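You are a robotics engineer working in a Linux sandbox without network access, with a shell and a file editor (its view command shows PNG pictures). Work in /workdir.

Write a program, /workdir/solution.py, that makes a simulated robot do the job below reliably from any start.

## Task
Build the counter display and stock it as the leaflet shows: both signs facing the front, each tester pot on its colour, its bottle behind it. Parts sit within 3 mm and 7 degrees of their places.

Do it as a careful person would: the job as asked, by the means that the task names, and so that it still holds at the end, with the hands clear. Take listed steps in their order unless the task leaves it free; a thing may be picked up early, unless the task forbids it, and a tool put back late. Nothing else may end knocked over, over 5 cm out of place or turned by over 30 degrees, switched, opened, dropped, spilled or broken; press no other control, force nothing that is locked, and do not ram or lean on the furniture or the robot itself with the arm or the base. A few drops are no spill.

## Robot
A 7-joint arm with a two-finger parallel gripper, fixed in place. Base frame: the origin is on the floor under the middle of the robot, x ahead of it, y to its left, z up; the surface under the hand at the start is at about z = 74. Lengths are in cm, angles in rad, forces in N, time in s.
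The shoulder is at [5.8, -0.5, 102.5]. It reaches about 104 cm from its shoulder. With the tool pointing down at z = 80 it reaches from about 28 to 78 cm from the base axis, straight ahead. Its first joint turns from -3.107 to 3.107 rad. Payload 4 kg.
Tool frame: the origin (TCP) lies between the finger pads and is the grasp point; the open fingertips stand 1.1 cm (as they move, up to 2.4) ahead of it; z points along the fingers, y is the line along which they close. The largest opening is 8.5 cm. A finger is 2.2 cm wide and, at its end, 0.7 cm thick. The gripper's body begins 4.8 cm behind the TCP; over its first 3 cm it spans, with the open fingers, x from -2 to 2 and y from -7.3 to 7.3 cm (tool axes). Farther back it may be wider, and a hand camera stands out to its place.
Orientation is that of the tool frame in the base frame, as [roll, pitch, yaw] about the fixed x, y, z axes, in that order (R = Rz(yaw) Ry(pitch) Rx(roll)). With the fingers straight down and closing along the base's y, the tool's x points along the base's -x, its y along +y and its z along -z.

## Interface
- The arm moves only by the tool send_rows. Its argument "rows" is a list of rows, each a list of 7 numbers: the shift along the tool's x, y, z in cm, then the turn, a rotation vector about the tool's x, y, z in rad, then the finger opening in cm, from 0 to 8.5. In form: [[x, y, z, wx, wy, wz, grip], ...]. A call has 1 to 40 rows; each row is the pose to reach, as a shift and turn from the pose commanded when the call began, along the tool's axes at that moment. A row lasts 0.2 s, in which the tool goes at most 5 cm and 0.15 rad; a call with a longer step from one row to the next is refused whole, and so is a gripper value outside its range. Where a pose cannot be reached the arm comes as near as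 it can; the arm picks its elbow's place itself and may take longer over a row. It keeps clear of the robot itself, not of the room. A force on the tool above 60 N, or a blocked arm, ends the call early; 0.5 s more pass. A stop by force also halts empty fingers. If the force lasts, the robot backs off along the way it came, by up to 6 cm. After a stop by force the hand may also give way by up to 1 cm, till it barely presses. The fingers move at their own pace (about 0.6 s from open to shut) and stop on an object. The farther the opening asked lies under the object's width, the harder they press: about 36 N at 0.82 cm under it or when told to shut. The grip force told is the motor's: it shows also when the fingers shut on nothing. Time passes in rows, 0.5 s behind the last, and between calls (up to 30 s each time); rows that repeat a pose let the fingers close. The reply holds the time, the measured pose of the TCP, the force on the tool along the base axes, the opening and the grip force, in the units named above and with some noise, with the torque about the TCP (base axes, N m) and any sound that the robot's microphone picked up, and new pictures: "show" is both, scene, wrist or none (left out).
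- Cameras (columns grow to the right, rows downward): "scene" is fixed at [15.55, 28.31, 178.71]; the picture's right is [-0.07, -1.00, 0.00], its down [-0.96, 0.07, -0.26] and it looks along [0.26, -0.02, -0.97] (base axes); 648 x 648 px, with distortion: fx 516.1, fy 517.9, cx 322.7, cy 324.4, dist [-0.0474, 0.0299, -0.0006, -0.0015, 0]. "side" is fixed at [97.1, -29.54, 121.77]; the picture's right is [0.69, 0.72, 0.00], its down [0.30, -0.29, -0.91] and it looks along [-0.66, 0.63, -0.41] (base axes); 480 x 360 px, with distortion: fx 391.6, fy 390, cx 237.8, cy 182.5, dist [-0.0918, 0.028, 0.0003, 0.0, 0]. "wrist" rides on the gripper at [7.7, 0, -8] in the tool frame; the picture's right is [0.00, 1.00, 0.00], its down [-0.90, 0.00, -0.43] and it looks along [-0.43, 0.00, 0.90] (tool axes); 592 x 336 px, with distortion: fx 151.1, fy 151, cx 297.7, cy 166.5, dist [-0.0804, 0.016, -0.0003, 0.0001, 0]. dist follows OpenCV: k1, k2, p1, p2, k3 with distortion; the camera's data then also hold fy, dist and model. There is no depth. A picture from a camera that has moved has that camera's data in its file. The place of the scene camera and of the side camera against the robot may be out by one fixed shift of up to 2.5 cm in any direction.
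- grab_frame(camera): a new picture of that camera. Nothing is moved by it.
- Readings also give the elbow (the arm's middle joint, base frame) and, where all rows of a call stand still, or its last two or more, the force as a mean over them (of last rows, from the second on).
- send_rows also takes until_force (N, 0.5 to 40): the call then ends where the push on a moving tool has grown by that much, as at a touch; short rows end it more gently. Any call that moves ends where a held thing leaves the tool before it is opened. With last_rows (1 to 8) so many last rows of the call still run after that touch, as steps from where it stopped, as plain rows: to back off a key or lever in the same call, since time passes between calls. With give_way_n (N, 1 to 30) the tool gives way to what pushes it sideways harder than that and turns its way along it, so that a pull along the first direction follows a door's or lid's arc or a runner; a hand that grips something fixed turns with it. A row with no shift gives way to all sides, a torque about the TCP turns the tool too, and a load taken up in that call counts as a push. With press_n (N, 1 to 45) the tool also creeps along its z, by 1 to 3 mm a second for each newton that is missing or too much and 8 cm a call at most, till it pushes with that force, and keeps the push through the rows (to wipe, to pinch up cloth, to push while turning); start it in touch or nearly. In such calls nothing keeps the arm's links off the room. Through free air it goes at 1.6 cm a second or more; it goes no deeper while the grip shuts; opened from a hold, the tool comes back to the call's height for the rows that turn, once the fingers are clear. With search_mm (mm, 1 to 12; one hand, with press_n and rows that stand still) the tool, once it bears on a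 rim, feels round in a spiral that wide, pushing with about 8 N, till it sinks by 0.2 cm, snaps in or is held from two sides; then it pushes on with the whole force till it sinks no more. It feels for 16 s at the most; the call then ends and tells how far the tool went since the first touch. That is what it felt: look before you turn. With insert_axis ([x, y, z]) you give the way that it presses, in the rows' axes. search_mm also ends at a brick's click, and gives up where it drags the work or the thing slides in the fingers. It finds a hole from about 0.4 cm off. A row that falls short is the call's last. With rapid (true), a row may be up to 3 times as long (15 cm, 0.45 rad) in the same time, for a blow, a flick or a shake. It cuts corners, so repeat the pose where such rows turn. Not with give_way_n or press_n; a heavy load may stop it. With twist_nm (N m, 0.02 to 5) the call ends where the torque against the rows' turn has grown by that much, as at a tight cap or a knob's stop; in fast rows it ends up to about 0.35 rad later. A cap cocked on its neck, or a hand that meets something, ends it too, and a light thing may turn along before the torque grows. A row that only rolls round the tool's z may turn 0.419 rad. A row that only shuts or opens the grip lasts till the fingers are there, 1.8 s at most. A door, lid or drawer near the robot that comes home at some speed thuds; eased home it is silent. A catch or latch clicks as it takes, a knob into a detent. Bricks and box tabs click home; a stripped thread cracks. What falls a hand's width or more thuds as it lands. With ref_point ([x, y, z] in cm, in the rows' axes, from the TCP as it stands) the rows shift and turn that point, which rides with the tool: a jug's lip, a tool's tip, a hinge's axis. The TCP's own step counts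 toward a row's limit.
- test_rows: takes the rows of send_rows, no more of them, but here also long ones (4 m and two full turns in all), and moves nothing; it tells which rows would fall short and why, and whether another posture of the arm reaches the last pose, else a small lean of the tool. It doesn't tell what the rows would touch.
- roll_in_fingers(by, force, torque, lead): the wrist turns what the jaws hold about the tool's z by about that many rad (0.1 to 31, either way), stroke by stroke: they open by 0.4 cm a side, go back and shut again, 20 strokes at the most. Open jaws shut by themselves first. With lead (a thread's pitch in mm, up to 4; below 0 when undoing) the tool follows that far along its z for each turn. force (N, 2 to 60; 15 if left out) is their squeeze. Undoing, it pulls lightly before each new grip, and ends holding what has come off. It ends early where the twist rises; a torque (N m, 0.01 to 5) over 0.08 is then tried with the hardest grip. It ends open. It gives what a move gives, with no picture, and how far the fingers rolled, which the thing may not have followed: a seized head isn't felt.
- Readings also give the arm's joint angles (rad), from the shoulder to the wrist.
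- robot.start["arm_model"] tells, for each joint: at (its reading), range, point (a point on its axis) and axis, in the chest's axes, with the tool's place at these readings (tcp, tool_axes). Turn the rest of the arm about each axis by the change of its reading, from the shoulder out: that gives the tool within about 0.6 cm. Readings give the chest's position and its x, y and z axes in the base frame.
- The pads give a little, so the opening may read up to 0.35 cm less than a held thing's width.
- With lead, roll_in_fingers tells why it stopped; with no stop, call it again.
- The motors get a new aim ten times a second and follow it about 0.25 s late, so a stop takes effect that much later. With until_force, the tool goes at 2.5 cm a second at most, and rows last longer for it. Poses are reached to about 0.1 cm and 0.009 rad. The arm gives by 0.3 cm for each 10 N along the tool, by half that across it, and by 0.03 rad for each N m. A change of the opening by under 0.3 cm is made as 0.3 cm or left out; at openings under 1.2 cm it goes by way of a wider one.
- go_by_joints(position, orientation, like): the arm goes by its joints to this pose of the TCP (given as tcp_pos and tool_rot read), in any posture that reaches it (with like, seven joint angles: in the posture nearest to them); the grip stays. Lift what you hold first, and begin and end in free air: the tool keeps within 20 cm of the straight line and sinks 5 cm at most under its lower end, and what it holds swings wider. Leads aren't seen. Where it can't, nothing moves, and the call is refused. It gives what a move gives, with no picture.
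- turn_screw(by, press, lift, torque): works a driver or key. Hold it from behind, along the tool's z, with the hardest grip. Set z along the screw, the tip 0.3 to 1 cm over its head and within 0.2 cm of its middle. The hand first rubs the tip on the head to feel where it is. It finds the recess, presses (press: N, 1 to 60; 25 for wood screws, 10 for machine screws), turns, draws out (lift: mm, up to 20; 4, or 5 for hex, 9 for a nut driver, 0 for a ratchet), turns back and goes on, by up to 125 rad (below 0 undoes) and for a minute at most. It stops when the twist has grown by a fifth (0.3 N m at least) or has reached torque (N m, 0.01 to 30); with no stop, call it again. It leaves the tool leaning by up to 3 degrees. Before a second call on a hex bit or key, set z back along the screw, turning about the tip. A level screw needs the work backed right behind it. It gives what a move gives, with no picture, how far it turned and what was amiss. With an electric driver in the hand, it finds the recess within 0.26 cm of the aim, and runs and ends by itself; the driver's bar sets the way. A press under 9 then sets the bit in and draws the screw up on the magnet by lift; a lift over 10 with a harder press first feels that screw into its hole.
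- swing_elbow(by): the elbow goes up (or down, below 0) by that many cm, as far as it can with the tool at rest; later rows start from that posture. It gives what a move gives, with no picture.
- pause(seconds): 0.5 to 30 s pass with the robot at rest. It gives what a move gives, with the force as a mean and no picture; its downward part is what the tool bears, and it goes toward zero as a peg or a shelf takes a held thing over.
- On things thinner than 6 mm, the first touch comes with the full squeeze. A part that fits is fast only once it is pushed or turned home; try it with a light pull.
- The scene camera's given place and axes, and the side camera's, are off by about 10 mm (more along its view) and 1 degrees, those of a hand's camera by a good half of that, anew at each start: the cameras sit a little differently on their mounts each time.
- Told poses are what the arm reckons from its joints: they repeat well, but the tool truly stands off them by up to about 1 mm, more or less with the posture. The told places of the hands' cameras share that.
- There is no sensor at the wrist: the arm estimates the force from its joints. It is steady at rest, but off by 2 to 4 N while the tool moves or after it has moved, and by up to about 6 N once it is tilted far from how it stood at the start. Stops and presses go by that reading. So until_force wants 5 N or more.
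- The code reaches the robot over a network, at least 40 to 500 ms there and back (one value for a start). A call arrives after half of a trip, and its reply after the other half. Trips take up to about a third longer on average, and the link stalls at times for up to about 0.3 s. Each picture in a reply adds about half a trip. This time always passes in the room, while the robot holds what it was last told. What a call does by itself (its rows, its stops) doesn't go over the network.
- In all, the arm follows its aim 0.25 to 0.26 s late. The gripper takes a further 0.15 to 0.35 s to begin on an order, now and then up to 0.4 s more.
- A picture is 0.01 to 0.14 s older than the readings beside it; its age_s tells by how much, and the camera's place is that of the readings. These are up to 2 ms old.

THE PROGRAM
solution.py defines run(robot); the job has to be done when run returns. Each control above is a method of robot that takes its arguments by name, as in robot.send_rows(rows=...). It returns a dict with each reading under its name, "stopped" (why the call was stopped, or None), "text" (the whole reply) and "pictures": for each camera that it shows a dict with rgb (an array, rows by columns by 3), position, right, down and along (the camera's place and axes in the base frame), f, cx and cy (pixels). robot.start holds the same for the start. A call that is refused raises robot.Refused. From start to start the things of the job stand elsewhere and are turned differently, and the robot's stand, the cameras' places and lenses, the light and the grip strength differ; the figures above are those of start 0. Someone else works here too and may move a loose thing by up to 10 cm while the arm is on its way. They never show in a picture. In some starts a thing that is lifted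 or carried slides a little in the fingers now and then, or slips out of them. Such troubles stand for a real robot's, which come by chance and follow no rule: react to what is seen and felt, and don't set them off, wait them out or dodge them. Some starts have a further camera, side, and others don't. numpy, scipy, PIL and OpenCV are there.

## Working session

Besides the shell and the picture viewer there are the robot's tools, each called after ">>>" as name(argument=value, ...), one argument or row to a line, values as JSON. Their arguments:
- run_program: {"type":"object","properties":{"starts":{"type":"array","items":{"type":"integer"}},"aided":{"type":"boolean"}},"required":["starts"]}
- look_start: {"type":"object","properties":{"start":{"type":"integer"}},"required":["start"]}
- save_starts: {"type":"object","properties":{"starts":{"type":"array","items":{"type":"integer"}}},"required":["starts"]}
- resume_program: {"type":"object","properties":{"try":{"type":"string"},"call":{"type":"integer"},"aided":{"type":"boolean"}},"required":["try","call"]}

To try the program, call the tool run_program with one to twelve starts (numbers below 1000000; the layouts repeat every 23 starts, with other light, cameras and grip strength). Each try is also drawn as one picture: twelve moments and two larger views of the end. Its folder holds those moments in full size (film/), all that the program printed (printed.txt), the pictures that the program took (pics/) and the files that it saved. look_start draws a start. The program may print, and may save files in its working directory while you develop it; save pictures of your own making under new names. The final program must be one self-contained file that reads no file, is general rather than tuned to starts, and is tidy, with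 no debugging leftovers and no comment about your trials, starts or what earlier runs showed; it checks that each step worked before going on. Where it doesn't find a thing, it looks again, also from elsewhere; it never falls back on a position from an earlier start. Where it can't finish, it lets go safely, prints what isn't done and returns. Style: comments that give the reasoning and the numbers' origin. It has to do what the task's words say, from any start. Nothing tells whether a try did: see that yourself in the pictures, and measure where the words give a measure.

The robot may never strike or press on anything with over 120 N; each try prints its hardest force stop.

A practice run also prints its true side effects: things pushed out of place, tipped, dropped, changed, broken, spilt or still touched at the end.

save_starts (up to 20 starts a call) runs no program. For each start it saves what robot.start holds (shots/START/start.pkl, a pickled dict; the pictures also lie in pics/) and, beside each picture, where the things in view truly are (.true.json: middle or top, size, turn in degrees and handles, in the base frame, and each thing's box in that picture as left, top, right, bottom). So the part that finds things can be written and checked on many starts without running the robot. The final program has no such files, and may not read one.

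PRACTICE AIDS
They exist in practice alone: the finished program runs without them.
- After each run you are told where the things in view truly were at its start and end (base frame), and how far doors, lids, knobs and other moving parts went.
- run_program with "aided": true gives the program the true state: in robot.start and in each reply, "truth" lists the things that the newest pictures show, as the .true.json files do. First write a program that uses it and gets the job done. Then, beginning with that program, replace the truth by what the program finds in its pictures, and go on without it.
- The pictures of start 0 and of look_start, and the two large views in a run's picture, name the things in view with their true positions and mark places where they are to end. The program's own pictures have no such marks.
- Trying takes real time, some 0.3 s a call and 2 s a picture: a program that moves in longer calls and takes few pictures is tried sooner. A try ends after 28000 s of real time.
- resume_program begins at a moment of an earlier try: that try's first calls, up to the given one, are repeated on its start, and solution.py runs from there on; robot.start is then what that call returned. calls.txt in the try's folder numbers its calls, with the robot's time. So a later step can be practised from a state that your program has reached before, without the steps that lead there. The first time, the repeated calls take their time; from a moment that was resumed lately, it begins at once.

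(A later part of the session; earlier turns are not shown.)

```bash
cd /workdir/dev; cat p3_arm.py p4_bench.py
```

```text
# ---------------------------------------------------------------- moving

class Trouble(Exception):
    """A step did not work as planned."""


def tool_pose(at, heading, lean=0.0, roll=0.0):
    """Fingers down, the camera's side toward `heading`; `lean` tips the wrist to the camera's side."""
    return pose(at, heading, lean, np.pi + roll)


def angles_of(tool):
    return Rotation.from_matrix(tool[:3, :3] * [1, -1, -1]).as_euler("ZYX")


def backed(tool, length):
    """The pose drawn back upward, square to the line on which the fingers close."""
    return pose(length * unit(UP - tool[2, 1] * tool[:3, 1])) @ tool


class Arm:
    """Moves the tool to poses in the base frame and keeps the newest readings."""

    def __init__(self, robot):
        self.robot = robot
        self.read(robot.start)
        model = robot.start["arm_model"]
        joints = np.array(model["point"]) + robot.start["chest position"]
        self.shoulder = joints[1]
        self.upper, self.fore, self.hand = norm(np.diff([*joints[1:6:2], self.tool[:3, 3]], axis=0), axis=1)
        self.wrist_range = model["range"][5][1] - 0.12
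        self.grip = 8.5
        self.lens = Lens(robot.start["pictures"]["wrist"], self.tool)

    def read(self, reply):
        roll, pitch, yaw = reply["tool_rot"]
        self.tool, self.width, self.reply = pose(reply["tcp_pos"], yaw, pitch, roll), reply["width"], reply

    def wrist(self, tool):
        return tool[:3, 3] - self.hand * tool[:3, 2] - self.shoulder

    def bearing(self, point):
        return np.arctan2(*(point - self.shoulder)[1::-1])

    def winding(self, tool):
        """About what the last joint reads at this pose."""
        return wrap(angles_of(tool)[0] - self.bearing(self.wrist(tool) + self.shoulder))

    def reaches(self, tool):
        """Whether the arm gets there with its elbow up and bent, and its wrist bent inward and within range."""
        wrist = self.wrist(tool)
        far, outward = norm(wrist), unit(wrist * [1, 1, 0])
        if far > self.upper + self.fore - 2 or norm(wrist[:2]) < 24:
            return False
        rise = np.arcsin(wrist[2] / far) - np.arccos((far ** 2 + self.fore ** 2 - self.upper ** 2) / (2 * far * self.fore))
        forearm, under = np.cos(rise) * outward + np.sin(rise) * UP, np.sin(rise) * outward - np.cos(rise) * UP
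        return forearm @ tool[:3, 2] > np.cos(self.wrist_range) and under @ tool[:3, 2] > 0.1

    def within_reach(self, tool):
        """The pose shifted, if need be, toward the middle of the arm's range."""
        level = self.wrist(tool) * [1, 1, 0]
        for length in np.linspace(0, 52 - norm(level), 80):
            shifted = pose(length * unit(level)) @ tool
            if self.reaches(shifted):
                break
        return shifted

    def path(self, goals, pace=4.0, eased=True):
        """Poses a row apart on straight lines through the goals; the last joint never passes its stop."""
        at, angles, poses = self.tool[:3, 3], angles_of(self.tool), []
        last_joint = self.reply["joint angles"][6]
        winding = last_joint + wrap(self.winding(self.tool) - last_joint)
        for goal in goals:
            shift, turn = goal[:3, 3] - at, wrap(angles_of(goal) - angles)
            spin = self.winding(goal) - winding
            spin = wrap(spin) if abs(wrap(spin)) < 0.3 else spin  # no full turn for a small correction
            turn[0], winding = spin + wrap(turn[0] - spin), winding + spin
            rows = max(norm(shift) / pace, norm(turn) / 0.125, 1)
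            t = np.linspace(0, 1, 1 + int(np.ceil(rows + 2 * eased)))[1:]
            if eased and len(t) > 3:  # the first and last two rows are shorter, so nothing jerks in the grip
                t = np.cumsum(np.r_[1 / 3, 2 / 3, np.ones(len(t) - 4), 2 / 3, 1 / 3]) / (len(t) - 2)
            poses += [self.within_reach(tool_pose(at + k * shift, *(angles + k * turn))) for k in t]
            at, angles = at + shift, angles + turn
        return poses

    def follow(self, poses, grip=None, show="none", **options):
        """Sends the poses as rows. Tells whether they all ran."""
        self.grip = self.grip if grip is None else float(np.clip(grip, 0, 8.5))
        poses, before = list(poses), self.tool
        while poses:
            rows = []
            # A rotation vector jumps at half a turn, so a call ends before that.
            while poses and len(rows) < 40 and not (rows and norm(rows[-1][3:6]) > 2.8):
                step = untwist(inv(before) @ poses[0])
                share = max(norm(step[:3]) / 4.8, norm(step[3:]) / 0.14)  # a row may have 5 cm and 0.15 rad
                before = poses.pop(0) if share <= 1 else before @ twist(step / np.ceil(share))
                rows.append([*untwist(inv(self.tool) @ before).tolist(), self.grip])
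            try:
                self.read(self.robot.send_rows(rows=rows, show="none" if poses else show, **options))
            except self.robot.Refused as refusal:
                raise Trouble(f"a move was refused: {refusal}") from refusal
            note("rows", len(rows), options, self.reply)  #D
            short, before = untwist(inv(self.tool) @ before), self.tool
            if self.reply["stopped"] or norm(short[:3]) > 1.5 or norm(short[3:]) > 0.06:
                return False
        return True

    def move(self, *goals, pace=4.0, rest=2, **options):
        poses = self.path(goals, pace, "until_force" not in options)
        return self.follow(poses + poses[-1:] * rest, **options)

    def stay(self, rows, **options):
        return self.follow([self.tool] * rows, **options)

    def view_from(self, tool, opening, picture=None):
        picture = picture or self.robot.start["pictures"]["wrist"]
        return View(picture, self.lens, tool, [Thing(hand_shape(round(opening, 1)), tool)])

    def view(self):
        """The hand camera's picture of the last reply, or a new one."""
        pictures = self.reply["pictures"] or {}
        if "wrist" not in pictures:
            pictures = self.robot.grab_frame(camera="wrist")["pictures"]
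        view = self.view_from(self.tool, self.width, pictures["wrist"])
        keep_view(view, self)  #D
        return view

    def aimed(self, target, heading, lean, distance):
        """The tool's pose at which the camera has the target that far off, 0.2 rad above the fingers' picture."""
        turned = tool_pose((0, 0, 0), heading, lean)
        camera = turned @ self.lens.mount
        return pose(target - apply(camera, distance * unit(np.array([0, -0.2, 1])))) @ turned


# ---------------------------------------------------------------- knowing what is where

TABLE = 74.0  # as told; the base's fitted pose gives the exact height
TRAY = 0.4  # the height of a tray's floor

# Doubts in a pose, in cm along and rad about its axes.
UNCORRECTED = (2, 2, 2, 0.03, 0.03, 0.1)  # as seen by the camera with its told data
LEVEL = (1, 1, 0.05, 0.003, 0.003, 0.1)  # of a thing that stands level at a known height
NUDGED = (0.1, 0.1, 0.05, 0.003, 0.003, 0.01)  # of one that was measured a moment ago
TUMBLED = (2, 2, 0.7, 0.25, 0.25, 0.3)  # of one that has fallen
SLID = (0.08, 0.04, 0.12, 0.003, 0.06, 0.003)  # in the tool's axes: between the pads a thing can only slide

# floor: height of the part's foot over the table in its tray; sunk: its depth in its holder there;
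# rests: its other ways to lie; proof: the least sum of outline score and edge support for a find.
Looks = collections.namedtuple("Looks", "floor sunk rests proof")
ON_SIDE, ON_FACE, OVERTURNED = pose(pitch=np.pi / 2), pose(roll=np.pi / 2), pose(pitch=np.pi)
LOOKS = {
    SIDE: Looks(0.6, 1.05, [ON_SIDE], 1.0),
    STEP: Looks(TRAY, 0, [], 1.0),
    HEADER: Looks(0.6, 1.05, [ON_FACE, inv(ON_FACE)], 0.95),
    SIGN: Looks(0.6, 1.05, [ON_FACE, inv(ON_FACE)], 1.0),
    POT: Looks(TRAY, 0, [ON_SIDE, OVERTURNED], 0.65),
    BOTTLE: Looks(TRAY, 0, [ON_SIDE], 0.65),
}


def resting(shape, turn, height):
    """The shape so turned, with its middle over the origin and its lowest point at that height."""
    points = apply(turn, shape.skin)
    low = 0 if turn[2, 2] > 0.99 else points[:, 2].min()
    return pose((*-apply(turn, shape.half[2] * UP)[:2], height - low)) @ turn


class Bench:
    """What stands where on the table, and the looks and free moves that keep this up to date."""

    def __init__(self, robot):
        self.robot, self.arm = robot, Arm(robot)
        self.base, self.table, self.walls, self.away = Thing(BASE), TABLE, [], None
        self.sides = [Thing(SIDE), Thing(SIDE)]
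        self.step, self.header, self.sign = Thing(STEP), Thing(HEADER), Thing(SIGN)
        self.bottles, self.pots = [Thing(BOTTLE) for _ in range(5)], [Thing(POT) for _ in range(5)]
        self.parts = [self.step, self.header, self.sign, *self.sides, *self.pots, *self.bottles]
        self.held = self.in_hand = None

    def others(self, *but):
        return [t for t in (self.base, *self.parts) if t.place is not None and t not in but]

    def riders(self, host):
        """All that has been put on the host, and on those in turn."""
        return [rider for t in self.parts if t.host is host for rider in (t, *self.riders(t))]

    def relocate(self, thing, place):
        for rider in self.riders(thing):
            rider.place = place @ inv(thing.place) @ rider.place
        thing.place = place

    def lose(self, thing):
        if thing.place is not None:
            thing.last, thing.place, thing.host = thing.place, None, None

    # ------------------------------------------------------------ keeping clear

    def clearance(self, tools, opening, but=None):
        """The gap around the hand at these poses."""
        return self.gap(np.vstack([apply(tool, hand_shape(round(opening, 1)).skin) for tool in tools]), but)

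    def gap(self, points, but=None):
        """The least distance, up to 3 cm, from the points to the room."""
        least = min([3.0, points[:, 2].min() - self.table] + [wall.distance(points).min() for wall in self.walls])
        for thing in self.others(self.held, but):
            near = norm(points - thing.middle, axis=1) < norm(thing.shape.half) + 3
            if near.any():
                least = min(least, thing.distance(points[near]).min())
        return least

    def room(self, tool, opening):
        """The gap around the hand and what it holds; that has to pass 0.5 cm higher, over the trays' holders."""
        gap = self.clearance([tool], opening)
        if self.held:
            load = apply(tool @ self.in_hand, self.held.shape.skin)
            gap = min(gap, self.gap(load), load[:, 2].min() - self.table - 0.5)
        return gap

    def go(self, goal, grip=None, **options):
        """Goes to the goal on the lowest arch that leaves 2 cm of room, less near its ends if they have less."""
        arm = self.arm
        opening = max(arm.width, grip or 0)
        way = [arm.tool, *arm.path([goal], 2, eased=False)]
        steps = [untwist(inv(a) @ b) for a, b in zip(way, way[1:])]
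        gone = np.cumsum([0] + [max(norm(s[:3]), 10 * norm(s[3:]), 1e-3) for s in steps])
        ends = [self.room(tool, opening) for tool in (way[0], way[-1])]
        heights = []
        for tool, start, end in zip(way, gone, gone[-1] - gone):
            need = min(2, ends[0] + 0.3 * start, ends[1] + 0.3 * end) - 0.05
            # An empty hand also stays over a bottle's height, in case one has been moved into its way.
            z = max(tool[2, 3], self.table + 12 if not self.held and min(start, end) > 3 else 0)
            while z < self.table + 40 and self.room(arm.within_reach(raised(tool, z - tool[2, 3])), opening) < need:
                z += 1
            heights.append(z if z > tool[2, 3] else -np.inf)
        heights = np.maximum(maximum_filter(heights, 3), [tool[2, 3] for tool in way])
        corners = [0]
        while corners[-1] < len(way) - 1:
            i = corners[-1]
            slopes = (heights[i + 1:] - heights[i]) / (gone[i + 1:] - gone[i])
            corners.append(i + 1 + np.flatnonzero(slopes > slopes.max() - 0.02)[-1])
        route = [raised(way[i], heights[i] - way[i][2, 3]) for i in corners if heights[i] > way[i][2, 3] + 0.1]
        self.move(*route, goal, grip=grip, **options)

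    def move(self, *goals, **options):
        if not self.arm.move(*goals, **options):
            raise Trouble(self.arm.reply["stopped"] or "the arm fell short")

    # ------------------------------------------------------------ looking

    def view(self):
        if self.held:
            self.held.place = self.arm.tool @ self.in_hand
        return self.arm.view()

    def look(self, goal, grip=0):
        self.go(goal, None if self.held else grip, rest=3, show="wrist")
        return self.view()

    def look_at(self, point, heading, lean, distance):
        """A view of the point, from farther off if the hand has no room or its tips would be under 8.5 cm."""
        for distance in np.arange(distance, 50):
            goal = self.arm.within_reach(self.arm.aimed(point, heading, lean, distance))
            if self.room(goal, self.arm.width if self.held else 0) > 2 and goal[2, 3] > self.table + 11:
                break
        return self.look(goal)

    def look_round(self, point):
        """Three slanting views and one from above; between them they tell the height of what they show."""
        bearing = self.arm.bearing(point)
        turns = ((-2.1, 0.25), (-0.7, -0.25), (0.2, 0.25), (2.1, 0.25))
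        order = 1 if self.arm.winding(self.arm.tool) < 0 else -1
        return [self.look_at(point, bearing + turn, lean, 21) for turn, lean in turns[::order]]

    def look_over(self, bearing, turn=0.0, lean=-0.5, radius=40):
        """A wide view from 26 cm over the table, well over the tallest part."""
        at = self.arm.shoulder + radius * np.array([np.cos(bearing), np.sin(bearing), 0])
        return self.look(tool_pose((*at[:2], self.table + 26), bearing + turn, lean))

    def look_wide(self, middle):
        """Views of the table on both sides of the middle."""
        return [self.look_over(self.arm.bearing(middle) + d, turn, lean, radius) for d, turn, lean, radius in
                ((-0.5, 0, -0.5, 40), (-0.3, -1.5, -0.2, 52), (0.5, 0, -0.5, 40), (0.3, 1.5, -0.2, 52))]

    # ------------------------------------------------------------ the first survey

    def survey(self):
        """Finds the base, corrects the hand camera on it, reads its colours and finds the parts."""
        for _ in range(3):
            views, sightings = self.correct_camera()
            # They disagree if the base was moved between them.
            fits = [Fit(self.base, self.base.place, [view], np.full(6, 1e-3), (1.5,)) for view, _ in sightings]
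            note("agree", np.array([f.support for f in fits]))  #D
            if len(fits) >= 5 and min(fit.support for fit in fits) > 0.65:
                break
        else:
            raise Trouble("the views of the base do not agree")
        self.read_colours(views, [view for view, _ in sightings])
        for thing in self.parts:
            self.spot(thing, views, self.base.middle, 45)
        if self.step.place is None:
            self.find(self.step)
        self.fence()

    def sight_base(self, view, middle, radius):
        """The view with the base's pose as it alone shows it, as a list of one or none."""
        fits = [Fit(self.base, guess, [view], UNCORRECTED, (14, 9, 5, 3, 2, 1.5))
                for guess, _ in candidates(self.base, pose(self.table * UP), [view], middle, radius, 3)]
        return [(view, fit.place) for fit in sorted(fits, key=lambda f: -f.support) if fit.support > 0.7][:1]

    def correct_camera(self):
        """Gives the wide views, and the sightings of the base on which the camera was corrected."""
        arm, scene = self.arm, self.robot.start["pictures"]["scene"]
        arm.lens.correct(np.zeros(10))
        self.table = TABLE
        aim = scene["position"] + np.array(scene["along"]) * (TABLE - scene["position"][2]) / scene["along"][2]
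        for shift in (0, -0.7, 0.7, -1.4, 1.4):
            view = self.look_over(arm.bearing(aim) + shift)
            first = self.sight_base(view, view.camera[:3, 3], 40)
            if first:
                break
        else:
            raise Trouble("the base is nowhere to be seen")
        middle = first[0][1][:3, 3]
        views = [view, *self.look_wide(middle)]
        self.base.place = calibrate(arm.lens, first + [s for view in views[1:] for s in self.sight_base(view, middle, 6)])
        note("cal", arm.lens.fix, off_truth(self.base))  #D
        middle, sightings = self.base.middle, list(first)
        for turn, lean, distance in ((1.5, 0.45, 20), (1.5, -0.3, 19), (0, -0.2, 19), (-1.6, 0.1, 19), (-2.6, 0.45, 20)):
            view = self.look_at(middle, arm.bearing(middle) + turn, lean, distance)
            fit = Fit(self.base, self.base.place, [view], (1, 1, 1, 0.02, 0.02, 0.03), (7, 4, 2, 1.5))
            if fit.support > 0.7:
                sightings.append((view, fit.place))
        self.base.place = calibrate(arm.lens, sightings)
        self.table = self.base.place[2, 3]
        note("cal", len(sightings), arm.lens.fix, off_truth(self.base))  #D
        return views, sightings

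    def read_colours(self, wide, close):
        """Takes the grey table and trays for white, then gives each tester the hue of its well's dot."""
        line = np.arange(-30, 31)
        ground = np.stack([*np.meshgrid(line, line), np.zeros((61, 61))], -1) + self.base.place[:3, 3]
        colours = np.vstack([view.sample(view.project(ground))[view.sees(ground)] for view in wide])
        colours = colours[colours.min(1) > 50]
        self.arm.lens.white *= np.median(colours / colours.mean(1, keepdims=True), axis=0)
        for i, (pot, bottle) in enumerate(zip(self.pots, self.bottles)):
            dot = apply(self.base.place, 0.4 * around(8) + [(i - 2) * PITCH, BASE_WELL_Y, 1])
            pot.hue = bottle.hue = np.angle(hue_of(colour_at(dot, close)))
        note("hues", np.degrees([p.hue for p in self.pots]))  #D

    def fence(self):
        """Keeps the hand from the leaflet, which leans back from 5 cm or more beyond the far end of the parts."""
        along = unit(self.step.place[:3, 0] * [1, 1, 0])
        self.away = along * np.sign(along @ (self.base.middle - self.arm.shoulder))
        far = max((apply(t.place, t.shape.skin) @ self.away).max() for t in (self.base, self.step))
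        foot = self.base.place[:3, 3] + self.away * (far + 4 - self.base.middle @ self.away)
        leaflet = Shape("leaflet", [Solid((10, 0, 16), (20, 50, 32))])
        self.walls = [Thing(leaflet, pose(foot, np.arctan2(*self.away[1::-1]), 0.2))]

    # ------------------------------------------------------------ finding

    def refit(self, thing, views, slack, least=0.45, reaches=(5, 3, 2, 1.5)):
        """Measures a thing anew where it should be. Tells whether it is there."""
        frame = pose(thing.place[:3, 3], yaw_of(thing.place))
        fit = Fit(thing, thing.place, views, slack, reaches, self.others(thing), frame)
        note("fit", thing.shape.name, "sup", fit.support, fit.expected, "d", untwist(inv(thing.place) @ fit.place), off_truth(thing, fit.place))  #D
        if fit.support > least:
            self.relocate(thing, fit.place)
        return fit.support > least

    def slack_of(self, thing):
        """Where a loose thing may be off: in a holder a plate has play to lean, and a fallen thing is free."""
        if tilt_of(thing.place) > 0.2 or not thing.sunk and tilt_of(thing.place) > 0.02:
            return 0.5, 0.5, 0.15, 0.04, 0.04, 0.1
        slack = list(LEVEL)
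        if thing.sunk:
            slack[4 if thing.shape is SIDE else 3] = 0.04
        return slack

    def spot(self, thing, views, middle, radius, fallen=False):
        """Looks for a part in these views, as it stands in its tray or, if `fallen`, in any way. Tells if it is there."""
        shape, looks, others = thing.shape, LOOKS[thing.shape], self.others(thing)
        guesses = []

        def suppose(turn, level, count, sunk, slack):
            for guess, score in candidates(thing, resting(shape, turn, self.table + level), views, middle, radius, count):
                guesses.append((Thing(shape, guess, thing.hue, sunk), score, slack))

        suppose(np.eye(4), looks.floor, 10, looks.sunk, None)
        if fallen:
            levels = [TRAY / 2, BASE.height] + [STEP_TOP] * (self.step.host is not None)
            for turn, level in itertools.product([np.eye(4), *looks.rests], levels):
                suppose(turn, level, 3, 0, TUMBLED)
        best, proof = None, looks.proof
        log = []  #D
        for guess, score, slack in guesses:
            frame = pose(guess.middle, yaw_of(guess.place)) if slack else None
            fit = Fit(guess, guess.place, views, slack or self.slack_of(guess), (8, 5, 3, 2, 1.5) if slack else (5, 3, 2, 1.5), others, frame)
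            guess.place = fit.place
            # With more freedom any guess fits a little better.
            merit = fit.support + score - 0.06 * bool(slack)
            log.append((round(float(merit), 2), round(float(fit.support), 2), round(float(np.degrees(tilt_of(fit.place))))))  #D
            if merit > proof and self.is_plausible(guess, views, others):
                best, proof = guess, merit
        note("spot", shape.name, round(float(proof), 2), sorted(log)[::-1][:4], off_truth(thing, best.place) if best else "NONE")  #D
        if best:
            thing.place, thing.sunk = best.place, best.sunk
        return best is not None

    def is_plausible(self, guess, views, others):
        """Not in the table nor in another thing, and of the right colour."""
        core = apply(guess.place, np.linspace(0.4, 0.9, 4)[:, None] * guess.shape.height * UP)
        return (apply(guess.place, guess.shape.skin)[:, 2].min() > self.table - 0.5
                and all(t.distance(core).min() > 0.15 for t in others)
                and (guess.hue is None or has_its_hue(guess, guess.place, views, others)))

    def spot_base(self, views):
        """Looks for the base, with what is on it, within the 10 cm that it may have been moved."""
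        base, fits = self.base, []
        for guess, _ in [(base.place, 0), *candidates(base, pose(self.table * UP), views, base.middle, 13, 5)]:
            riders = [Thing(t.shape, guess @ inv(base.place) @ t.place) for t in self.riders(base)]
            fits.append(Fit(base, guess, views, LEVEL, (8, 5, 3, 2, 1.5), riders + [self.held] * bool(self.held)))
        fit = max(fits, key=lambda f: f.support)
        note("base?", fit.support, fit.expected, off_truth(base, fit.place))  #D
        if fit.support > 0.65 and fit.expected > 80:
            self.relocate(base, fit.place)
            return True
        return False

    def find_base(self):
        middle = self.base.middle
        front = yaw_of(self.base.place) - np.pi / 2
        for heading, lean in ((front + 0.4, 0), (front - 1.2, -0.2), (front + 1.6, -0.2), (front + 2.7, -0.2)):
            if self.spot_base([self.look_at(middle, heading, lean, 28)]):
                return
        if not self.spot_base(self.look_wide(middle)):
            raise Trouble("the base is nowhere to be seen")

    def take_stock(self, views, middle):
        """Checks what else stands near the middle, as it may have been moved or knocked over too."""
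        near = [t for t in self.others(self.held) if t.host is None and norm((t.middle - middle)[:2]) < 16]
        moved = []
        for thing in near:
            fit = Fit(thing, thing.place, views, self.slack_of(thing), others=self.others(thing))
            if fit.expected > 80 and fit.support < 0.45:
                moved.append(thing)
        note("stock", len(near), [t.shape.name for t in moved])  #D
        if self.base in moved:
            moved.remove(self.base)
            self.spot_base(views)
        for thing in moved:
            self.lose(thing)
        for thing in moved:
            if not self.spot(thing, views, thing.last[:3, 3], 12, fallen=True):
                thing.place = thing.last  # an obstacle still; it is looked for when its turn comes

    def find(self, thing):
        """Looks for a part around its last place, then all over the table, and at last from close by."""
        self.lose(thing)
        near = None if thing.last is None else np.r_[thing.last[:2, 3], self.table + 2]
        for _ in range(4):
            if near is not None:
                views = self.look_round(near)
                self.take_stock(views, near)
                if self.spot(thing, views, near, 14, fallen=True) and norm((thing.middle - near)[:2]) < 8:
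                    return
            if thing.place is None and not self.spot(thing, self.look_wide(self.base.middle), self.base.middle, 45, fallen=True):
                break
            near = thing.middle
            self.lose(thing)
        raise Trouble("it is nowhere to be seen")

    def face(self, sign):
        """Looks at a sign's face, and at the other if this one is blank; turns its pose to have the print in front."""
        if (self.base.middle - sign.middle) @ sign.place[:3, 1] > 0:
            sign.place = sign.place @ pose(yaw=np.pi)
        for _ in range(2):
            view = self.look_at(sign.middle + 0.2 * sign.shape.height * UP, yaw_of(sign.place) - np.pi / 2, 0.55, 16)
            there = self.refit(sign, [view], self.slack_of(sign), 0.4)
            note("print", print_on(sign, view, self.others(sign)))  #D
            if there and print_on(sign, view, self.others(sign)) > 0.05:
                return view
            sign.place = sign.place @ pose(yaw=np.pi)
        raise Trouble("its print is not to be seen")
```

```bash
cd /workdir/dev; cat p5_job.py
```

```text
# ---------------------------------------------------------------- the job

PINCH = 0.8  # from the fingertips to the point of the pads that is aimed at the part
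PLAY = 0.7  # how much wider than a part the fingers open to let go of it

# width: between the fingers; opening: on the way in; low: height of the fingertips on the upright part;
# headings and leans: of the tool on the part; turns: those that leave the part as it was; depth: of its hole.
Handling = collections.namedtuple("Handling", "width opening low headings leans turns depth")
SLIGHT = (0, -0.2, 0.2, -0.4, 0.4, -0.55, 0.55)
# A lying part is taken at about 45 degrees to stand it up, or squarely to turn it; an overturned one from its foot.
STEEP = (*SLIGHT, -0.7, 0.7, -0.85, 0.85, -1.0, 1.0, -np.pi / 2, np.pi / 2, -2.35, 2.35)
SPINS = [pose(yaw=k * np.pi / 12) for k in range(24)]
FLIPS = [pose((0, 0, SIDE.height * k), yaw, np.pi * k) for k in (0, 1) for yaw in (0, np.pi)]
HANDLING = {
    # By its edges: across its faces the hand would be too wide to pass the header board behind it.
    SIDE: Handling(5.4, 6.4, 3.3, [0], STEEP[:-2], FLIPS, 1.0),
    STEP: Handling(5.6, 7.0, 0.25, [0, np.pi], SLIGHT, [np.eye(4)], 1.0),
    HEADER: Handling(0.5, 2.6, 9.5, [0, np.pi], SLIGHT, [np.eye(4)], 1.0),
    SIGN: Handling(0.4, 2.2, 1.35, [0, np.pi], SLIGHT, [np.eye(4)], 0.8),
    POT: Handling(3.4, 4.7, 1.4, [0], STEEP, SPINS, 0.8),
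    # By its cap, which keeps the hand above the header board.
    BOTTLE: Handling(2.1, 3.8, 5.3, [0], STEEP[:-2], SPINS, 0.8),
}
Plan = collections.namedtuple("Plan", "cost start grasp goal")


def grasp_on(shape, heading, lean):
    """The tool's pose in the part's frame. A leaning finger's corner, 1.1 cm aside, stays as high as a level tip."""
    how = HANDLING[shape]
    pinch = how.low + PINCH * np.cos(lean) + 1.1 * abs(np.sin(lean))
    return tool_pose(pinch * UP, heading, lean) @ pose((0, 0, PINCH - tip_ahead(how.width)))


def fingertips(tool, opening):
    return apply(tool, [(x, s * (opening / 2 + y), tip_ahead(opening)) for x in (-1.1, 1.1) for s in (-1, 1) for y in (0, 0.7)])


class Job(Bench):
    """The leaflet's steps, each with its checks and its ways back from trouble."""

    def __init__(self, robot):
        super().__init__(robot)
        base, step = self.base, self.step

        def row(things, host, xs, y):
            return [(t, host, pose((x, y, host.shape.height - HANDLING[t.shape].depth))) for t, x in zip(things, xs)]

        wells = PITCH * np.arange(-2, 3)
        # In the leaflet's order: the part, what it goes into, and its pose in that.
        self.steps = (row(self.sides, base, (-SLOT_X, SLOT_X), BASE_SLOT_Y)
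                      + [(step, base, pose((0, BASE_SLOT_Y, STEP_TOP - STEP.height)))]
                      + row([self.header], step, [0], STEP_GROOVE_Y) + row(self.bottles, step, wells, STEP_WELL_Y)
                      + row(self.pots, base, wells, BASE_WELL_Y) + row([self.sign], base, [0], BASE_GROOVE_Y))
        self.grasp = self.gripped = None

    # ------------------------------------------------------------ choosing a grasp

    def cost(self, tool, opening, thing, seen, lift):
        """What speaks against this pose of the hand at the thing: little room, a poor view of `seen`, a wound wrist."""
        arm = self.arm
        winding = abs(arm.winding(tool))
        if tool[2, 2] > -0.5 or abs(tool[2, 1]) > 0.45 or winding > 2.9 or not (arm.reaches(tool) and arm.reaches(backed(tool, lift))):
            return np.inf
        gaps = np.array([self.clearance([backed(tool, length)], opening, thing) for length in (0, 1.5, 4, 8)])
        if gaps.min() < 0.05:
            return np.inf
        hidden = 0
        if seen:
            view = arm.view_from(backed(tool, 3), opening)
            points = apply(seen.place, seen.shape.edges(apply(inv(seen.place), view.camera[:3, 3]))[0])
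            points = points[norm((points - tool[:3, 3])[:, :2], axis=1) < 9]
            hidden = 1 - view.sees(points, self.others(seen, thing)).sum() / max(len(points), 1)
        return np.mean(0.5 / gaps) + 2 * hidden + max(winding - 2.3, 0) + 3 * abs(tool[2, 1])

    def best_turn(self, thing, goal, grasp, host):
        """The cost of putting the part there with this grasp, and the goal turned to suit the hand."""
        how = HANDLING[thing.shape]
        return min(((self.cost(goal @ turn @ grasp, how.width + PLAY, thing, host, 4), goal @ turn) for turn in how.turns),
                   key=lambda option: option[0])

    def off_floor(self, thing, tool):
        """The tool drawn back till its tips clear what the thing lies on, or None if the pads would then miss it."""
        how = HANDLING[thing.shape]
        floor, pinch = apply(thing.place, thing.shape.skin)[:, 2].min(), apply(tool, (tip_ahead(how.width) - PINCH) * UP)[2]
        while tool[2, 2] < -0.5 and fingertips(tool, how.width)[:, 2].min() < pinch - 0.1:
            tips = fingertips(tool, how.width)
            if tips[:, 2].min() > floor + 0.1 and self.gap(tips, thing) > 0.1:
                return tool
            tool = backed(tool, 0.05)
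        return None

    def plan(self, thing, goal, host=None):
        """The best way to carry the part to the goal in one grasp, or None."""
        how, best = HANDLING[thing.shape], Plan(np.inf, None, None, None)
        if thing.shape.is_round and tilt_of(thing.place) > 0.05:  # spun so that one of its turns has a level y
            thing.place = thing.place @ pose(yaw=np.arctan2(thing.place[2, 1], thing.place[2, 0]))
        for lean, heading in itertools.product(how.leans, how.headings):
            if abs(lean) + 0.4 > best.cost:
                continue
            tools = [(thing.place @ turn, self.off_floor(thing, thing.place @ turn @ grasp_on(thing.shape, heading, lean)))
                     for turn in how.turns]
            takes = [Plan(self.cost(tool, how.opening, thing, thing, 7), start, inv(start) @ tool, None)
                     for start, tool in tools if tool is not None]
            take = min(takes, key=lambda plan: plan.cost, default=best)
            if take.cost + abs(lean) < best.cost:
                cost, turned = self.best_turn(thing, goal, take.grasp, host)
                best = min(best, take._replace(cost=take.cost + cost + abs(lean), goal=turned), key=lambda plan: plan.cost)
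        if best.cost < np.inf:  #D
            note("plan", thing.shape.name, best.cost, "lean", angles_of(best.grasp)[1], "wind", self.arm.winding(best.start @ best.grasp), self.arm.winding(best.goal @ best.grasp))  #D
        return best if best.cost < np.inf else None

    def spare(self):
        """A pose on a flat, free spot: where the step lay in its tray or, till that is taken, on the base."""
        if self.step.home is not None:
            return pose(self.step.home[:3, 3], yaw_of(self.step.home))
        return self.base.place @ pose((0, 3.3, BASE.height))

    def stages(self, thing):
        """Poses on the spare spot from which a part is easily taken: upright, or lying across the arm's reach."""
        spare = self.spare()
        across = [pose(spare[:3, 3], self.arm.bearing(spare[:3, 3]) + turn) for turn in (1.4, -1.4)]
        upright = [spare] if thing.shape.is_round else []
        return upright + [place @ resting(thing.shape, ON_SIDE, 0) for place in across if thing.shape in (SIDE, POT, BOTTLE)]

    # ------------------------------------------------------------ taking

    def fetch(self, thing, host, seat):
        """Takes the part; one that no grasp gets into its seat is first set down handier. Gives the seat, turned."""
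        for _ in range(3):
            views = [self.face(thing)] if thing.shape in (HEADER, SIGN) else []
            plan = self.plan(thing, host.place @ seat, host)
            if plan:
                self.take(thing, plan, views)
                return inv(host.place) @ plan.goal
            plan = next(filter(None, (self.plan(thing, goal) for goal in self.stages(thing))), None)
            if not plan:
                break
            note("STAGE", np.degrees(tilt_of(plan.goal)))  #D
            self.take(thing, plan, views)
            self.set_down(plan.goal)
            self.withdraw(thing)
        raise Trouble("no grasp suits it")

    def over(self, thing, tool):
        """How far the hand has to draw back for its tips to be level with the thing's top."""
        return apply(thing.place, thing.shape.skin)[:, 2].max() - fingertips(tool, HANDLING[thing.shape].width)[:, 2].min()

    def take(self, thing, plan, views):
        arm, how, grasp = self.arm, HANDLING[thing.shape], plan.grasp
        thing.place = plan.start
        over, slack = self.over(thing, thing.place @ grasp), self.slack_of(thing)
        # From above a bottle's height: what stands around may have been moved since it was last seen.
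        hover = max(over + 3, self.table + 10.5 - (thing.place @ grasp)[2, 3])
        views.append(self.look(backed(thing.place @ grasp, hover), how.opening))
        if not self.refit(thing, views[-1:], slack):
            raise Trouble("it is not where it was")
        self.move(backed(thing.place @ grasp, over + 1), rest=1)
        arrived = arm.move(thing.place @ grasp, pace=0.5, until_force=8, rest=3, show="wrist")
        views.append(self.view())
        if not arrived and norm((thing.place @ grasp - arm.tool)[:3, 3]) > 0.4:
            raise Trouble("the fingers met something")
        if not arrived:
            self.move(backed(arm.tool, 0.25))
        if not (self.refit(thing, views[-1:], slack, 0.3) and self.refit(thing, views, slack, 0.4)):
            raise Trouble("it is not between the fingers")
        self.grip(thing, grasp)

    def grip(self, thing, grasp):
        """Shuts the fingers on the thing, measures how it sits in them and lifts it."""
        arm, how = self.arm, HANDLING[thing.shape]
        if abs(apply(inv(arm.tool), (thing.place @ grasp)[:3, 3])[0]) > 0.3:
            self.move(thing.place @ grasp, pace=0.3)
        arm.stay(6, grip=how.width - 1)
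        note("closed", arm.width, arm.reply["finger_force"])  #D
        if abs(arm.width - how.width) > 0.3:
            raise Trouble("the fingers missed it")
        # The pads centre and square it; only where it sits along them is left to measure.
        self.gripped = self.in_hand = twist(untwist(inv(arm.tool) @ thing.place @ grasp) * [1, 0, 1, 0, 1, 0]) @ inv(grasp)
        if thing.home is None:
            thing.home = arm.tool @ self.in_hand
        self.held, self.grasp = thing, grasp
        self.move(backed(arm.tool, 2.5), pace=0.7, rest=0)
        thing.sunk, thing.host = 0, None

    def holds(self):
        return self.held and self.arm.width > HANDLING[self.held.shape].width - 0.25

    def check_hand(self, view):
        """Makes sure that the part is still held, and measures how far it has slid since it was gripped."""
        arm, thing = self.arm, self.held
        if not self.holds():
            raise Trouble("it slipped out")
        pinch = arm.tool @ pose((tip_ahead(arm.width) - PINCH) * UP)
        fit = Fit(thing, arm.tool @ self.gripped, [view], SLID, (6, 4, 3, 2, 1.5), self.others(thing), pinch)
        note("HAND", thing.shape.name, fit.support, fit.expected, untwist(inv(arm.tool) @ fit.place @ inv(self.gripped)), off_truth(thing, fit.place), "w", arm.width)  #D
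        if fit.support > 0.5:
            thing.place, self.in_hand = fit.place, inv(arm.tool) @ fit.place

    # ------------------------------------------------------------ putting

    def sees_host(self, host, view):
        """Measures the display in this view. The step's edges are faint against the base, so either will do."""
        base = self.refit(self.base, [view], (0.5, 0.5, 0.05, 0.003, 0.003, 0.03), 0.62)
        return host is self.step and self.refit(host, [view], NUDGED if base else LEVEL, 0.55) or base

    def put(self, host, seat):
        arm, thing = self.arm, self.held
        how = HANDLING[thing.shape]

        def over_seat(height):
            return raised(host.place @ seat, height) @ inv(self.in_hand)

        def height():
            return (arm.tool @ self.in_hand - host.place @ seat)[2, 3]

        for _ in range(3):
            view = self.look(over_seat(how.depth + 3))
            self.check_hand(view)
            if self.sees_host(host, view):
                break
            note("HOST MOVED")  #D
            before = self.base.place
            self.find_base()
            if norm((self.base.place - before)[:3, 3]) < 0.5:
                self.go(over_seat(how.depth + 3))
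                break
            cost, goal = self.best_turn(thing, host.place @ seat, inv(self.in_hand), host)
            if cost == np.inf:
                self.put_aside()
                raise Trouble("the base was moved out of this grasp's reach")
            seat = inv(host.place) @ goal
        self.move(over_seat(how.depth + 0.9), rest=3, show="wrist")
        view = self.view()
        self.check_hand(view)
        self.refit(host, [view], NUDGED, 0.5)
        # The holes have half a millimetre of play: most parts go straight in, the others are felt in.
        arm.move(over_seat(how.depth + 0.3), over_seat(-0.3), pace=0.12, until_force=6)
        note("DOWN", height(), untwist(inv(host.place @ seat) @ arm.tool @ self.in_hand)[:2])  #D
        if self.holds() and 0.35 < height() < how.depth + 0.6:
            arm.stay(10, press_n=10, search_mm=4, insert_axis=(-arm.tool[2, :3]).tolist())
            note("SEARCHED", height(), untwist(inv(host.place @ seat) @ arm.tool @ self.in_hand)[:2])  #D
        if not self.holds() or height() > 0.35:
            raise Trouble("it did not go in")
        self.release(host.place @ seat)
        thing.host, thing.sunk = host, how.depth * (thing is not self.step)
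        view = self.withdraw(thing)
        self.sees_host(host, view)
        # The header board may lean by 4 degrees in its groove.
        if not self.refit(thing, [view], (0.1, 0.1, 0.05, 0.04 if thing is self.header else 0.01, 0.01, 0.01), 0.35, (9, 5, 3, 2, 1.5)):
            raise Trouble("it is not to be seen in its place")

    def release(self, place):
        """Eases the touch and opens the fingers just clear of the part."""
        self.arm.move(raised(self.arm.tool, 0.1))
        self.arm.stay(5, grip=HANDLING[self.held.shape].width + PLAY)
        self.held.place, self.held = place, None

    def withdraw(self, thing):
        self.move(backed(self.arm.tool, self.over(thing, self.arm.tool) + 2), pace=1.5, rest=3, show="wrist")
        return self.view()

    def set_down(self, place):
        self.go(raised(place, 4) @ inv(self.in_hand))
        self.check_hand(self.view())
        self.arm.move(raised(place, -1.5) @ inv(self.in_hand), pace=0.2, until_force=6)
        self.release(place)

    def put_aside(self):
        """Lets go of the held part where it came from or, if the hand has no room there, on the spare spot."""
        thing = self.held
        options = (self.best_turn(thing, goal, inv(self.in_hand), None) for goal in (thing.home, *self.stages(thing)))
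        self.set_down(next((goal for cost, goal in options if cost < np.inf), thing.home))
        self.withdraw(thing)

    def settle(self):
        """Stands a part that has slid on the spare spot, where it rights itself, and grips it anew."""
        thing, grasp = self.held, self.grasp
        options = [self.best_turn(thing, self.spare() @ pose(yaw=k * np.pi / 2), grasp, None) for k in range(4)]
        cost, place = min(options, key=lambda option: option[0])
        if cost < np.inf:
            note("SETTLE")  #D
            self.set_down(place)
            view = self.view()
            fits = [Fit(thing, pose(shift * self.arm.tool[:3, 0] * [1, 1, 0]) @ place, [view], (0.5, 0.5, 0.03, 0.01, 0.01, 0.01),
                        (8, 5, 3, 2, 1.5), self.others(thing)) for shift in (-1, 0, 1)]
            thing.place = max(fits, key=lambda fit: fit.support).place
            self.move(thing.place @ grasp, pace=0.3)
            self.grip(thing, grasp)

    # ------------------------------------------------------------ the base

    def make_room(self):
        """Draws the base nearer if the arm would not reach one of the seats that are still open."""
        step = self.base.place @ self.steps[2][2]
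        tools = [raised((step if host is self.step else self.base.place) @ seat @ grasp_on(thing.shape, 0, 0), 4)
                 for thing, host, seat in self.steps if thing.host is None]
        for length in np.arange(0, 14, 0.25):
            if all(self.arm.reaches(pose(-length * self.away) @ tool) for tool in tools):
                return length and self.draw_base(length + 0.25)

    def draw_base(self, length):
        """Draws the base toward the robot, along the trays, with the shut fingers in an empty well."""
        arm = self.arm
        note("DRAW", length)  #D
        wells = [apply(self.base.place, (k * PITCH, BASE_WELL_Y, BASE.height - 0.55)) for k in (0, -1, 1)]
        tools = [pose(well) @ spin @ tool_pose(tip_ahead(0) * UP, 0) for well in wells for spin in SPINS]
        costs = [self.cost(tool, 0, self.base, self.base, 5) + k // len(SPINS) for k, tool in enumerate(tools)]
        if min(costs) == np.inf:
            return
        in_base = inv(self.base.place) @ tools[np.argmin(costs)]
        if not self.sees_host(self.base, self.look(raised(self.base.place @ in_base, 5))):
            self.find_base()
            raise Trouble("the base is not where it was")
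        tool = self.base.place @ in_base
        self.move(raised(tool, 1.5))
        if arm.move(tool, pace=0.3, until_force=8):
            # The fingers have about 0.6 cm of play in the well.
            arm.move(pose(-(length + 0.6) * self.away) @ tool, pace=0.3, until_force=25)
            arm.move(pose(0.4 * self.away) @ arm.tool)
        self.move(raised(arm.tool, 5), pace=1.5)
        self.relocate(self.base, pose((arm.tool - tool)[:3, 3] * [1, 1, 0]) @ self.base.place)
        self.find_base()

    # ------------------------------------------------------------ step by step

    def is_seated(self, thing, host, seat):
        """A part in its hole cannot be a millimetre aside; one that is not stands 0.8 cm higher, or elsewhere."""
        off = inv(host.place @ seat) @ thing.place
        return norm(off[:2, 3]) < 0.4 and abs(off[2, 3]) < 0.4 and tilt_of(off) < 0.1 and (thing is not self.step or off[0, 0] > 0)

    def recover(self, thing):
        """Gets the hand free after trouble. A part that is not held any more has to be looked for."""
        arm = self.arm
        if self.holds():
            self.move(raised(arm.tool, 3), pace=1)
            return
        if self.held:
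            thing.place, self.held = arm.tool @ self.in_hand, None
        elif arm.grip < arm.width - 0.2:
            arm.stay(5, grip=arm.width + PLAY)
        self.lose(thing)
        if arm.tool[2, 3] < self.table + 22:
            self.move(arm.within_reach(raised(arm.tool, 8)), pace=1.5)

    def fit_in(self, thing, host, seat):
        """Gets one part into its seat. Gives what kept it from that, or None."""
        trouble, turned, misses = None, seat, 0
        for _ in range(7):
            try:
                if trouble:
                    self.recover(thing)
                if self.held:
                    misses += 1
                    if misses % 2 == 0:
                        self.settle()
                else:
                    if thing.place is None:
                        self.find(thing)
                    if self.is_seated(thing, host, seat):
                        thing.host = host
                        return None
                    self.make_room()
                    turned = self.fetch(thing, host, seat)
                self.put(host, turned)
                return None
            except Trouble as error:
                trouble = error
                note("TROUBLE", thing.shape.name, str(trouble)[:70], self.arm.tool[:3, 3], off_truth(thing, self.arm.tool))  #D
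        try:
            self.recover(thing)
            if self.held:
                self.put_aside()
        except Trouble:
            self.held = None
        if thing.place is None:
            thing.place = thing.last
        return trouble

    def inspect(self):
        """Looks the display over from its front. Gives the parts that are not to be seen in their seats."""
        front, middle = yaw_of(self.base.place) - np.pi / 2, apply(self.base.place, (0, 0, 6))
        views = [self.look_at(middle, front + turn, 0.35, 22) for turn in (-0.6, 0.6)]
        self.spot_base(views)
        amiss = []
        for thing, host, seat in self.steps:
            if thing.host:
                fit = Fit(thing, host.place @ seat, views, (0.1, 0.1, 0.05, 0.05, 0.01, 0.01), (7, 4, 2, 1.5), self.others(thing))
                note("INSPECT", thing.shape.name, fit.support, fit.expected, np.degrees(tilt_of(fit.place)), off_truth(thing, fit.place))  #D
                if fit.expected > 40 and fit.support < 0.35 and not self.riders(thing):
                    amiss.append(thing)
                else:
                    thing.place = fit.place
        return amiss

    def right_header(self):
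        """Stands the header board upright if it has tipped in its groove: leaning, its middle is 4 mm off."""
        header, how = self.header, HANDLING[HEADER]
        if header.host and tilt_of(header.place) > 0.025:
            note("RIGHT")  #D
            upright = self.step.place @ self.steps[3][2]
            tools = [upright @ grasp_on(HEADER, heading, lean) for lean in how.leans for heading in how.headings]
            tool = min(tools, key=lambda tool: self.cost(tool, 3.4, header, None, 5) + 3 * tool[2, 2])
            if self.sees_host(self.step, self.look(raised(tool, 5), 3.4)):
                tool = self.step.place @ self.steps[3][2] @ inv(upright) @ tool
                if self.arm.move(tool, pace=0.5, until_force=8):
                    # In small stages, so that it is neither flung upright nor off again.
                    for opening in (2.6, 1.9, 1.2, 0, how.width + PLAY):
                        self.arm.stay(4, grip=opening)
                self.withdraw(header)

    def build(self):
        """Does the steps in their order. Gives what could not be done."""
        self.survey()
        undone = {}
        for _ in range(3):
            for thing, host, seat in self.steps:
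                if thing.host or thing in undone:
                    continue
                note("=====", thing.shape.name)  #D
                needs = self.sides if thing is self.step else [self.step] if host is self.step else []
                trouble = self.fit_in(thing, host, seat) if all(t.host for t in needs) else "what it rests on is missing"
                if trouble:
                    undone[thing] = trouble
            amiss = self.inspect()
            if not amiss:
                break
            for thing in amiss:
                self.lose(thing)
        self.right_header()
        return {thing: undone.get(thing, "it is not in its seat") for thing, _, _ in self.steps if not thing.host}


def run(robot):
    job = Job(robot)
    try:
        for thing, why in job.build().items():
            print(f"Not done: a {thing.shape.name} is not in its place; {why}.")
        job.look_over(job.arm.bearing(job.base.middle))
    except Trouble as trouble:
        print(f"Not done: the display is not finished or not checked; {trouble}.")
    finally:  #D
        dump(job)  #D
```

```bash
cd /workdir/dev; cat p0_debug.py build.sh lg.sh t_run.py t_spot.py; ls ../runs | tail -40 | tr '\n' ' '; ls ../runs/010_start3
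```

```text
import pickle as _pk, time as _tm
import numpy as _np
_np.set_printoptions(precision=3, suppress=True, linewidth=220)
_LOG = open("log.txt", "w"); _VIEWS = []; _STATE = dict(truth=[], n=0)
def note(*a):
    if a and a[0] == "rows":
        r = a[3]; _STATE["n"] += 1
        if r.get("truth"): _STATE["truth"] = r["truth"]
        a = ("   [%.0fs] rows" % r["clock"], a[1], " ".join("%s=%s" % kv for kv in a[2].items() if kv[0] != "insert_axis"), _np.array(r["tcp_pos"]), "F", _np.array(r["ft_force"]), "M", _np.array(r["wrist_torque"]), "w", r["width"], "ff", r["finger_force"],
             "q", _np.round(r["joint angles"], 1), (r["stopped"] or "").replace("the force on the tool changed by as much as was asked; the commanded pose now lies on the row's line, as far along as the tool got", "TOUCH")[:200], _extra(r["text"]))
    print(*[round(float(v), 3) if isinstance(v, (float, _np.floating)) else v for v in a], file=_LOG, flush=True)
def _extra(text):
    skip = ("clock", "tcp_pos", "tool_rot", "ft_force", "wrist_torque", "width", "finger_force", "joint angles", "elbow", "chest", "picture", "stopped")
    skip += ("joints allow", "mean force")
    return " | ".join(l for l in text.splitlines() if l.strip() and not l.strip().startswith(skip) and "pics/" not in l)[:300]
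def keep_view(view, arm):
    _VIEWS.append(dict(rgb=view.rgb.astype(_np.uint8), tool=view.carrier, width=arm.width, clock=arm.reply["clock"], truth=arm.reply.get("truth")))
    view.number = len(_VIEWS) - 1
    note("   view", view.number)
def dump(job):
    l = job.arm.lens
    _pk.dump(dict(views=_VIEWS, lens=l.__dict__, things=[(t.shape.name, t.place, t.hue, t.sunk) for t in job.parts]), open("dump.pkl", "wb"))
def off_truth(thing, place=None):
    place = thing.place if place is None else place
    c = place[:3, 3] + place[:3, 2] * thing.shape.height / 2
    T = [t for t in _STATE["truth"] if thing.shape.name in t["name"]]
    if not T: return ""
    t = min(T, key=lambda t: _np.linalg.norm(c - t["centre"]))
    return "truth-off %s tilt %s" % (_np.round(c - t["centre"], 2), t.get("tilt"))
#!/bin/bash
# build.sh        -> dev build (with logging);  build.sh final -> clean file
cd /workdir/dev
if [ "$1" = final ]; then cat p0_head.py p1_geom.py p2_vision.py p3_arm.py p4_bench.py p5_job.py | grep -v '#D$' > ../solution.py
else cat p0_debug.py p1_geom.py p2_vision.py p3_arm.py p4_bench.py p5_job.py $1 > ../solution.py; fi
python3 -m py_compile ../solution.py && wc -l ../solution.py
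#!/bin/bash
# lg.sh run_dir pattern [width]
sed 's/  */ /g; s/\[ /[/g' /workdir/runs/$1/log.txt | grep -E "$2" | cut -c1-${3:-170}
from t_common import *
def load_run(name):
    D=pickle.load(open(f'/workdir/runs/{name}/dump.pkl','rb'))
    lens=Lens.__new__(Lens); lens.__dict__.update(D['lens'])
    V=[]
    for d in D['views']:
        v=View(d,lens,d['tool'],[Thing(hand_shape(round(d['width'],1)),d['tool'])]); v.truth=d['truth']; v.width=d['width']; V.append(v)
    return V,D
SH={'display base':BASE,'display step':STEP,'display side':SIDE,'header board':HEADER,'front sign':SIGN,'tester pot':POT,'tester bottle':BOTTLE}
def truepose(t):
    shape=SH[t['name']]
    return pose(np.array(t['centre'])-[0,0,t['size'][2]/2],np.radians(t['yaw']))
def show(name,idx,n=3,f=1.05,crop=None):
    V,D=load_run(name); ims=[]
    for i in idx:
        im=V[i].rgb[...,::-1].astype(np.uint8)
        if crop: im=im[crop[1]:crop[3],crop[0]:crop[2]]
        im=cv2.resize(im,None,fx=f,fy=f,interpolation=cv2.INTER_CUBIC); cv2.putText(im,str(i),(5,20),0,.7,(0,0,255),2); ims.append(im)
    tile(ims,n)
if __name__=='__main__':
    a=sys.argv
    show(a[1],[int(x) for x in a[2].split(',')],int(a[3]) if len(a)>3 else 3,float(a[4]) if len(a)>4 else 1.05,[int(x) for x in a[5].split(',')] if len(a)>5 else None)
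from t_run import *
H={SIDE:(.6,1.05),STEP:(.4,0),HEADER:(.6,1.05),SIGN:(.6,1.05),POT:(.4,0),BOTTLE:(.4,0)}
HUES=np.radians([-9,42,105,-173,-92])
def test(run,idx):
    V,D=load_run(run); V=[V[i] for i in idx]; T={}
    for v in V:
        for t in v.truth: T[(t['name'],*np.round(t['centre']))]=t
    T=list(T.values()); base=[t for t in T if 'base' in t['name']][0]; known=[Thing(BASE,truepose(base))]; out=[]
    for shape,hue in [(STEP,None),(HEADER,None),(SIGN,None),(SIDE,None),(SIDE,None)]+[(s,h) for s in (POT,BOTTLE) for h in HUES]:
        th=Thing(shape,None,hue,H[shape][1]); fits=[]
        slack=[2,2,.05,.003,.003,.3]
        if shape in(HEADER,SIGN): slack[3]=.05
        for k,(g,sc) in enumerate(candidates(th,pose((0,0,73.95+H[shape][0])),V,base['centre'],45,12)):
            f=Fit(th,g,V,slack,others=known); c=apply(f.place,UP*shape.height/2)
            if any(t.distance(apply(f.place,UP*(shape.height-.3)))<.5 for t in known): continue
            ok=min(norm(c-t['centre']) for t in T if SH[t['name']] is shape)<.6
            if hue is not None:
                h=hue_of(colour_at(apply(f.place,.65*shape.top.half[0]*around(12)+shape.height*UP),V))
                if not(abs(h)>.04 and abs(wrap(np.angle(h)-hue))<.45):
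                    if ok and k==0: out.append('(hue %.2f %.2f)'%(abs(h),wrap(np.angle(h)-hue)))
                    continue
            fits.append((f.support+sc,f,ok,k))
        fits.sort(key=lambda f:-f[0]); good=[f for f in fits if f[2]]; bad=[f for f in fits if not f[2]]
        out.append('%s %s/%s'%(shape.name[:3],'%.2f+%.2f#%d'%(good[0][1].support,good[0][0]-good[0][1].support,good[0][3]) if good else 'MISS','%.2f'%bad[0][0] if bad else '-'))
        if good: th.place=good[0][1].place; known.append(th)
    print(run,' | '.join(out).replace('0.','.'))
if __name__=='__main__':
    for s in sys.argv[2:]:
        t=time.time(); test(s,range(int(sys.argv[1]))); print(time.time()-t)
003_start0 004_start0 005_start1 005_start14 005_start16 005_start2 005_start21 005_start3 005_start4 005_start5 005_start8 005_start9 006_start0 007_start0 007_start3 008_start0 008_start3 008_start4 009_start1 009_start2 009_start3 009_start4 009_start5 009_start6 009_start7 009_start8 010_start3 010_start8 calls.txt
dump.pkl
film
film.png
log.txt
pics
printed.txt
solution.py
```

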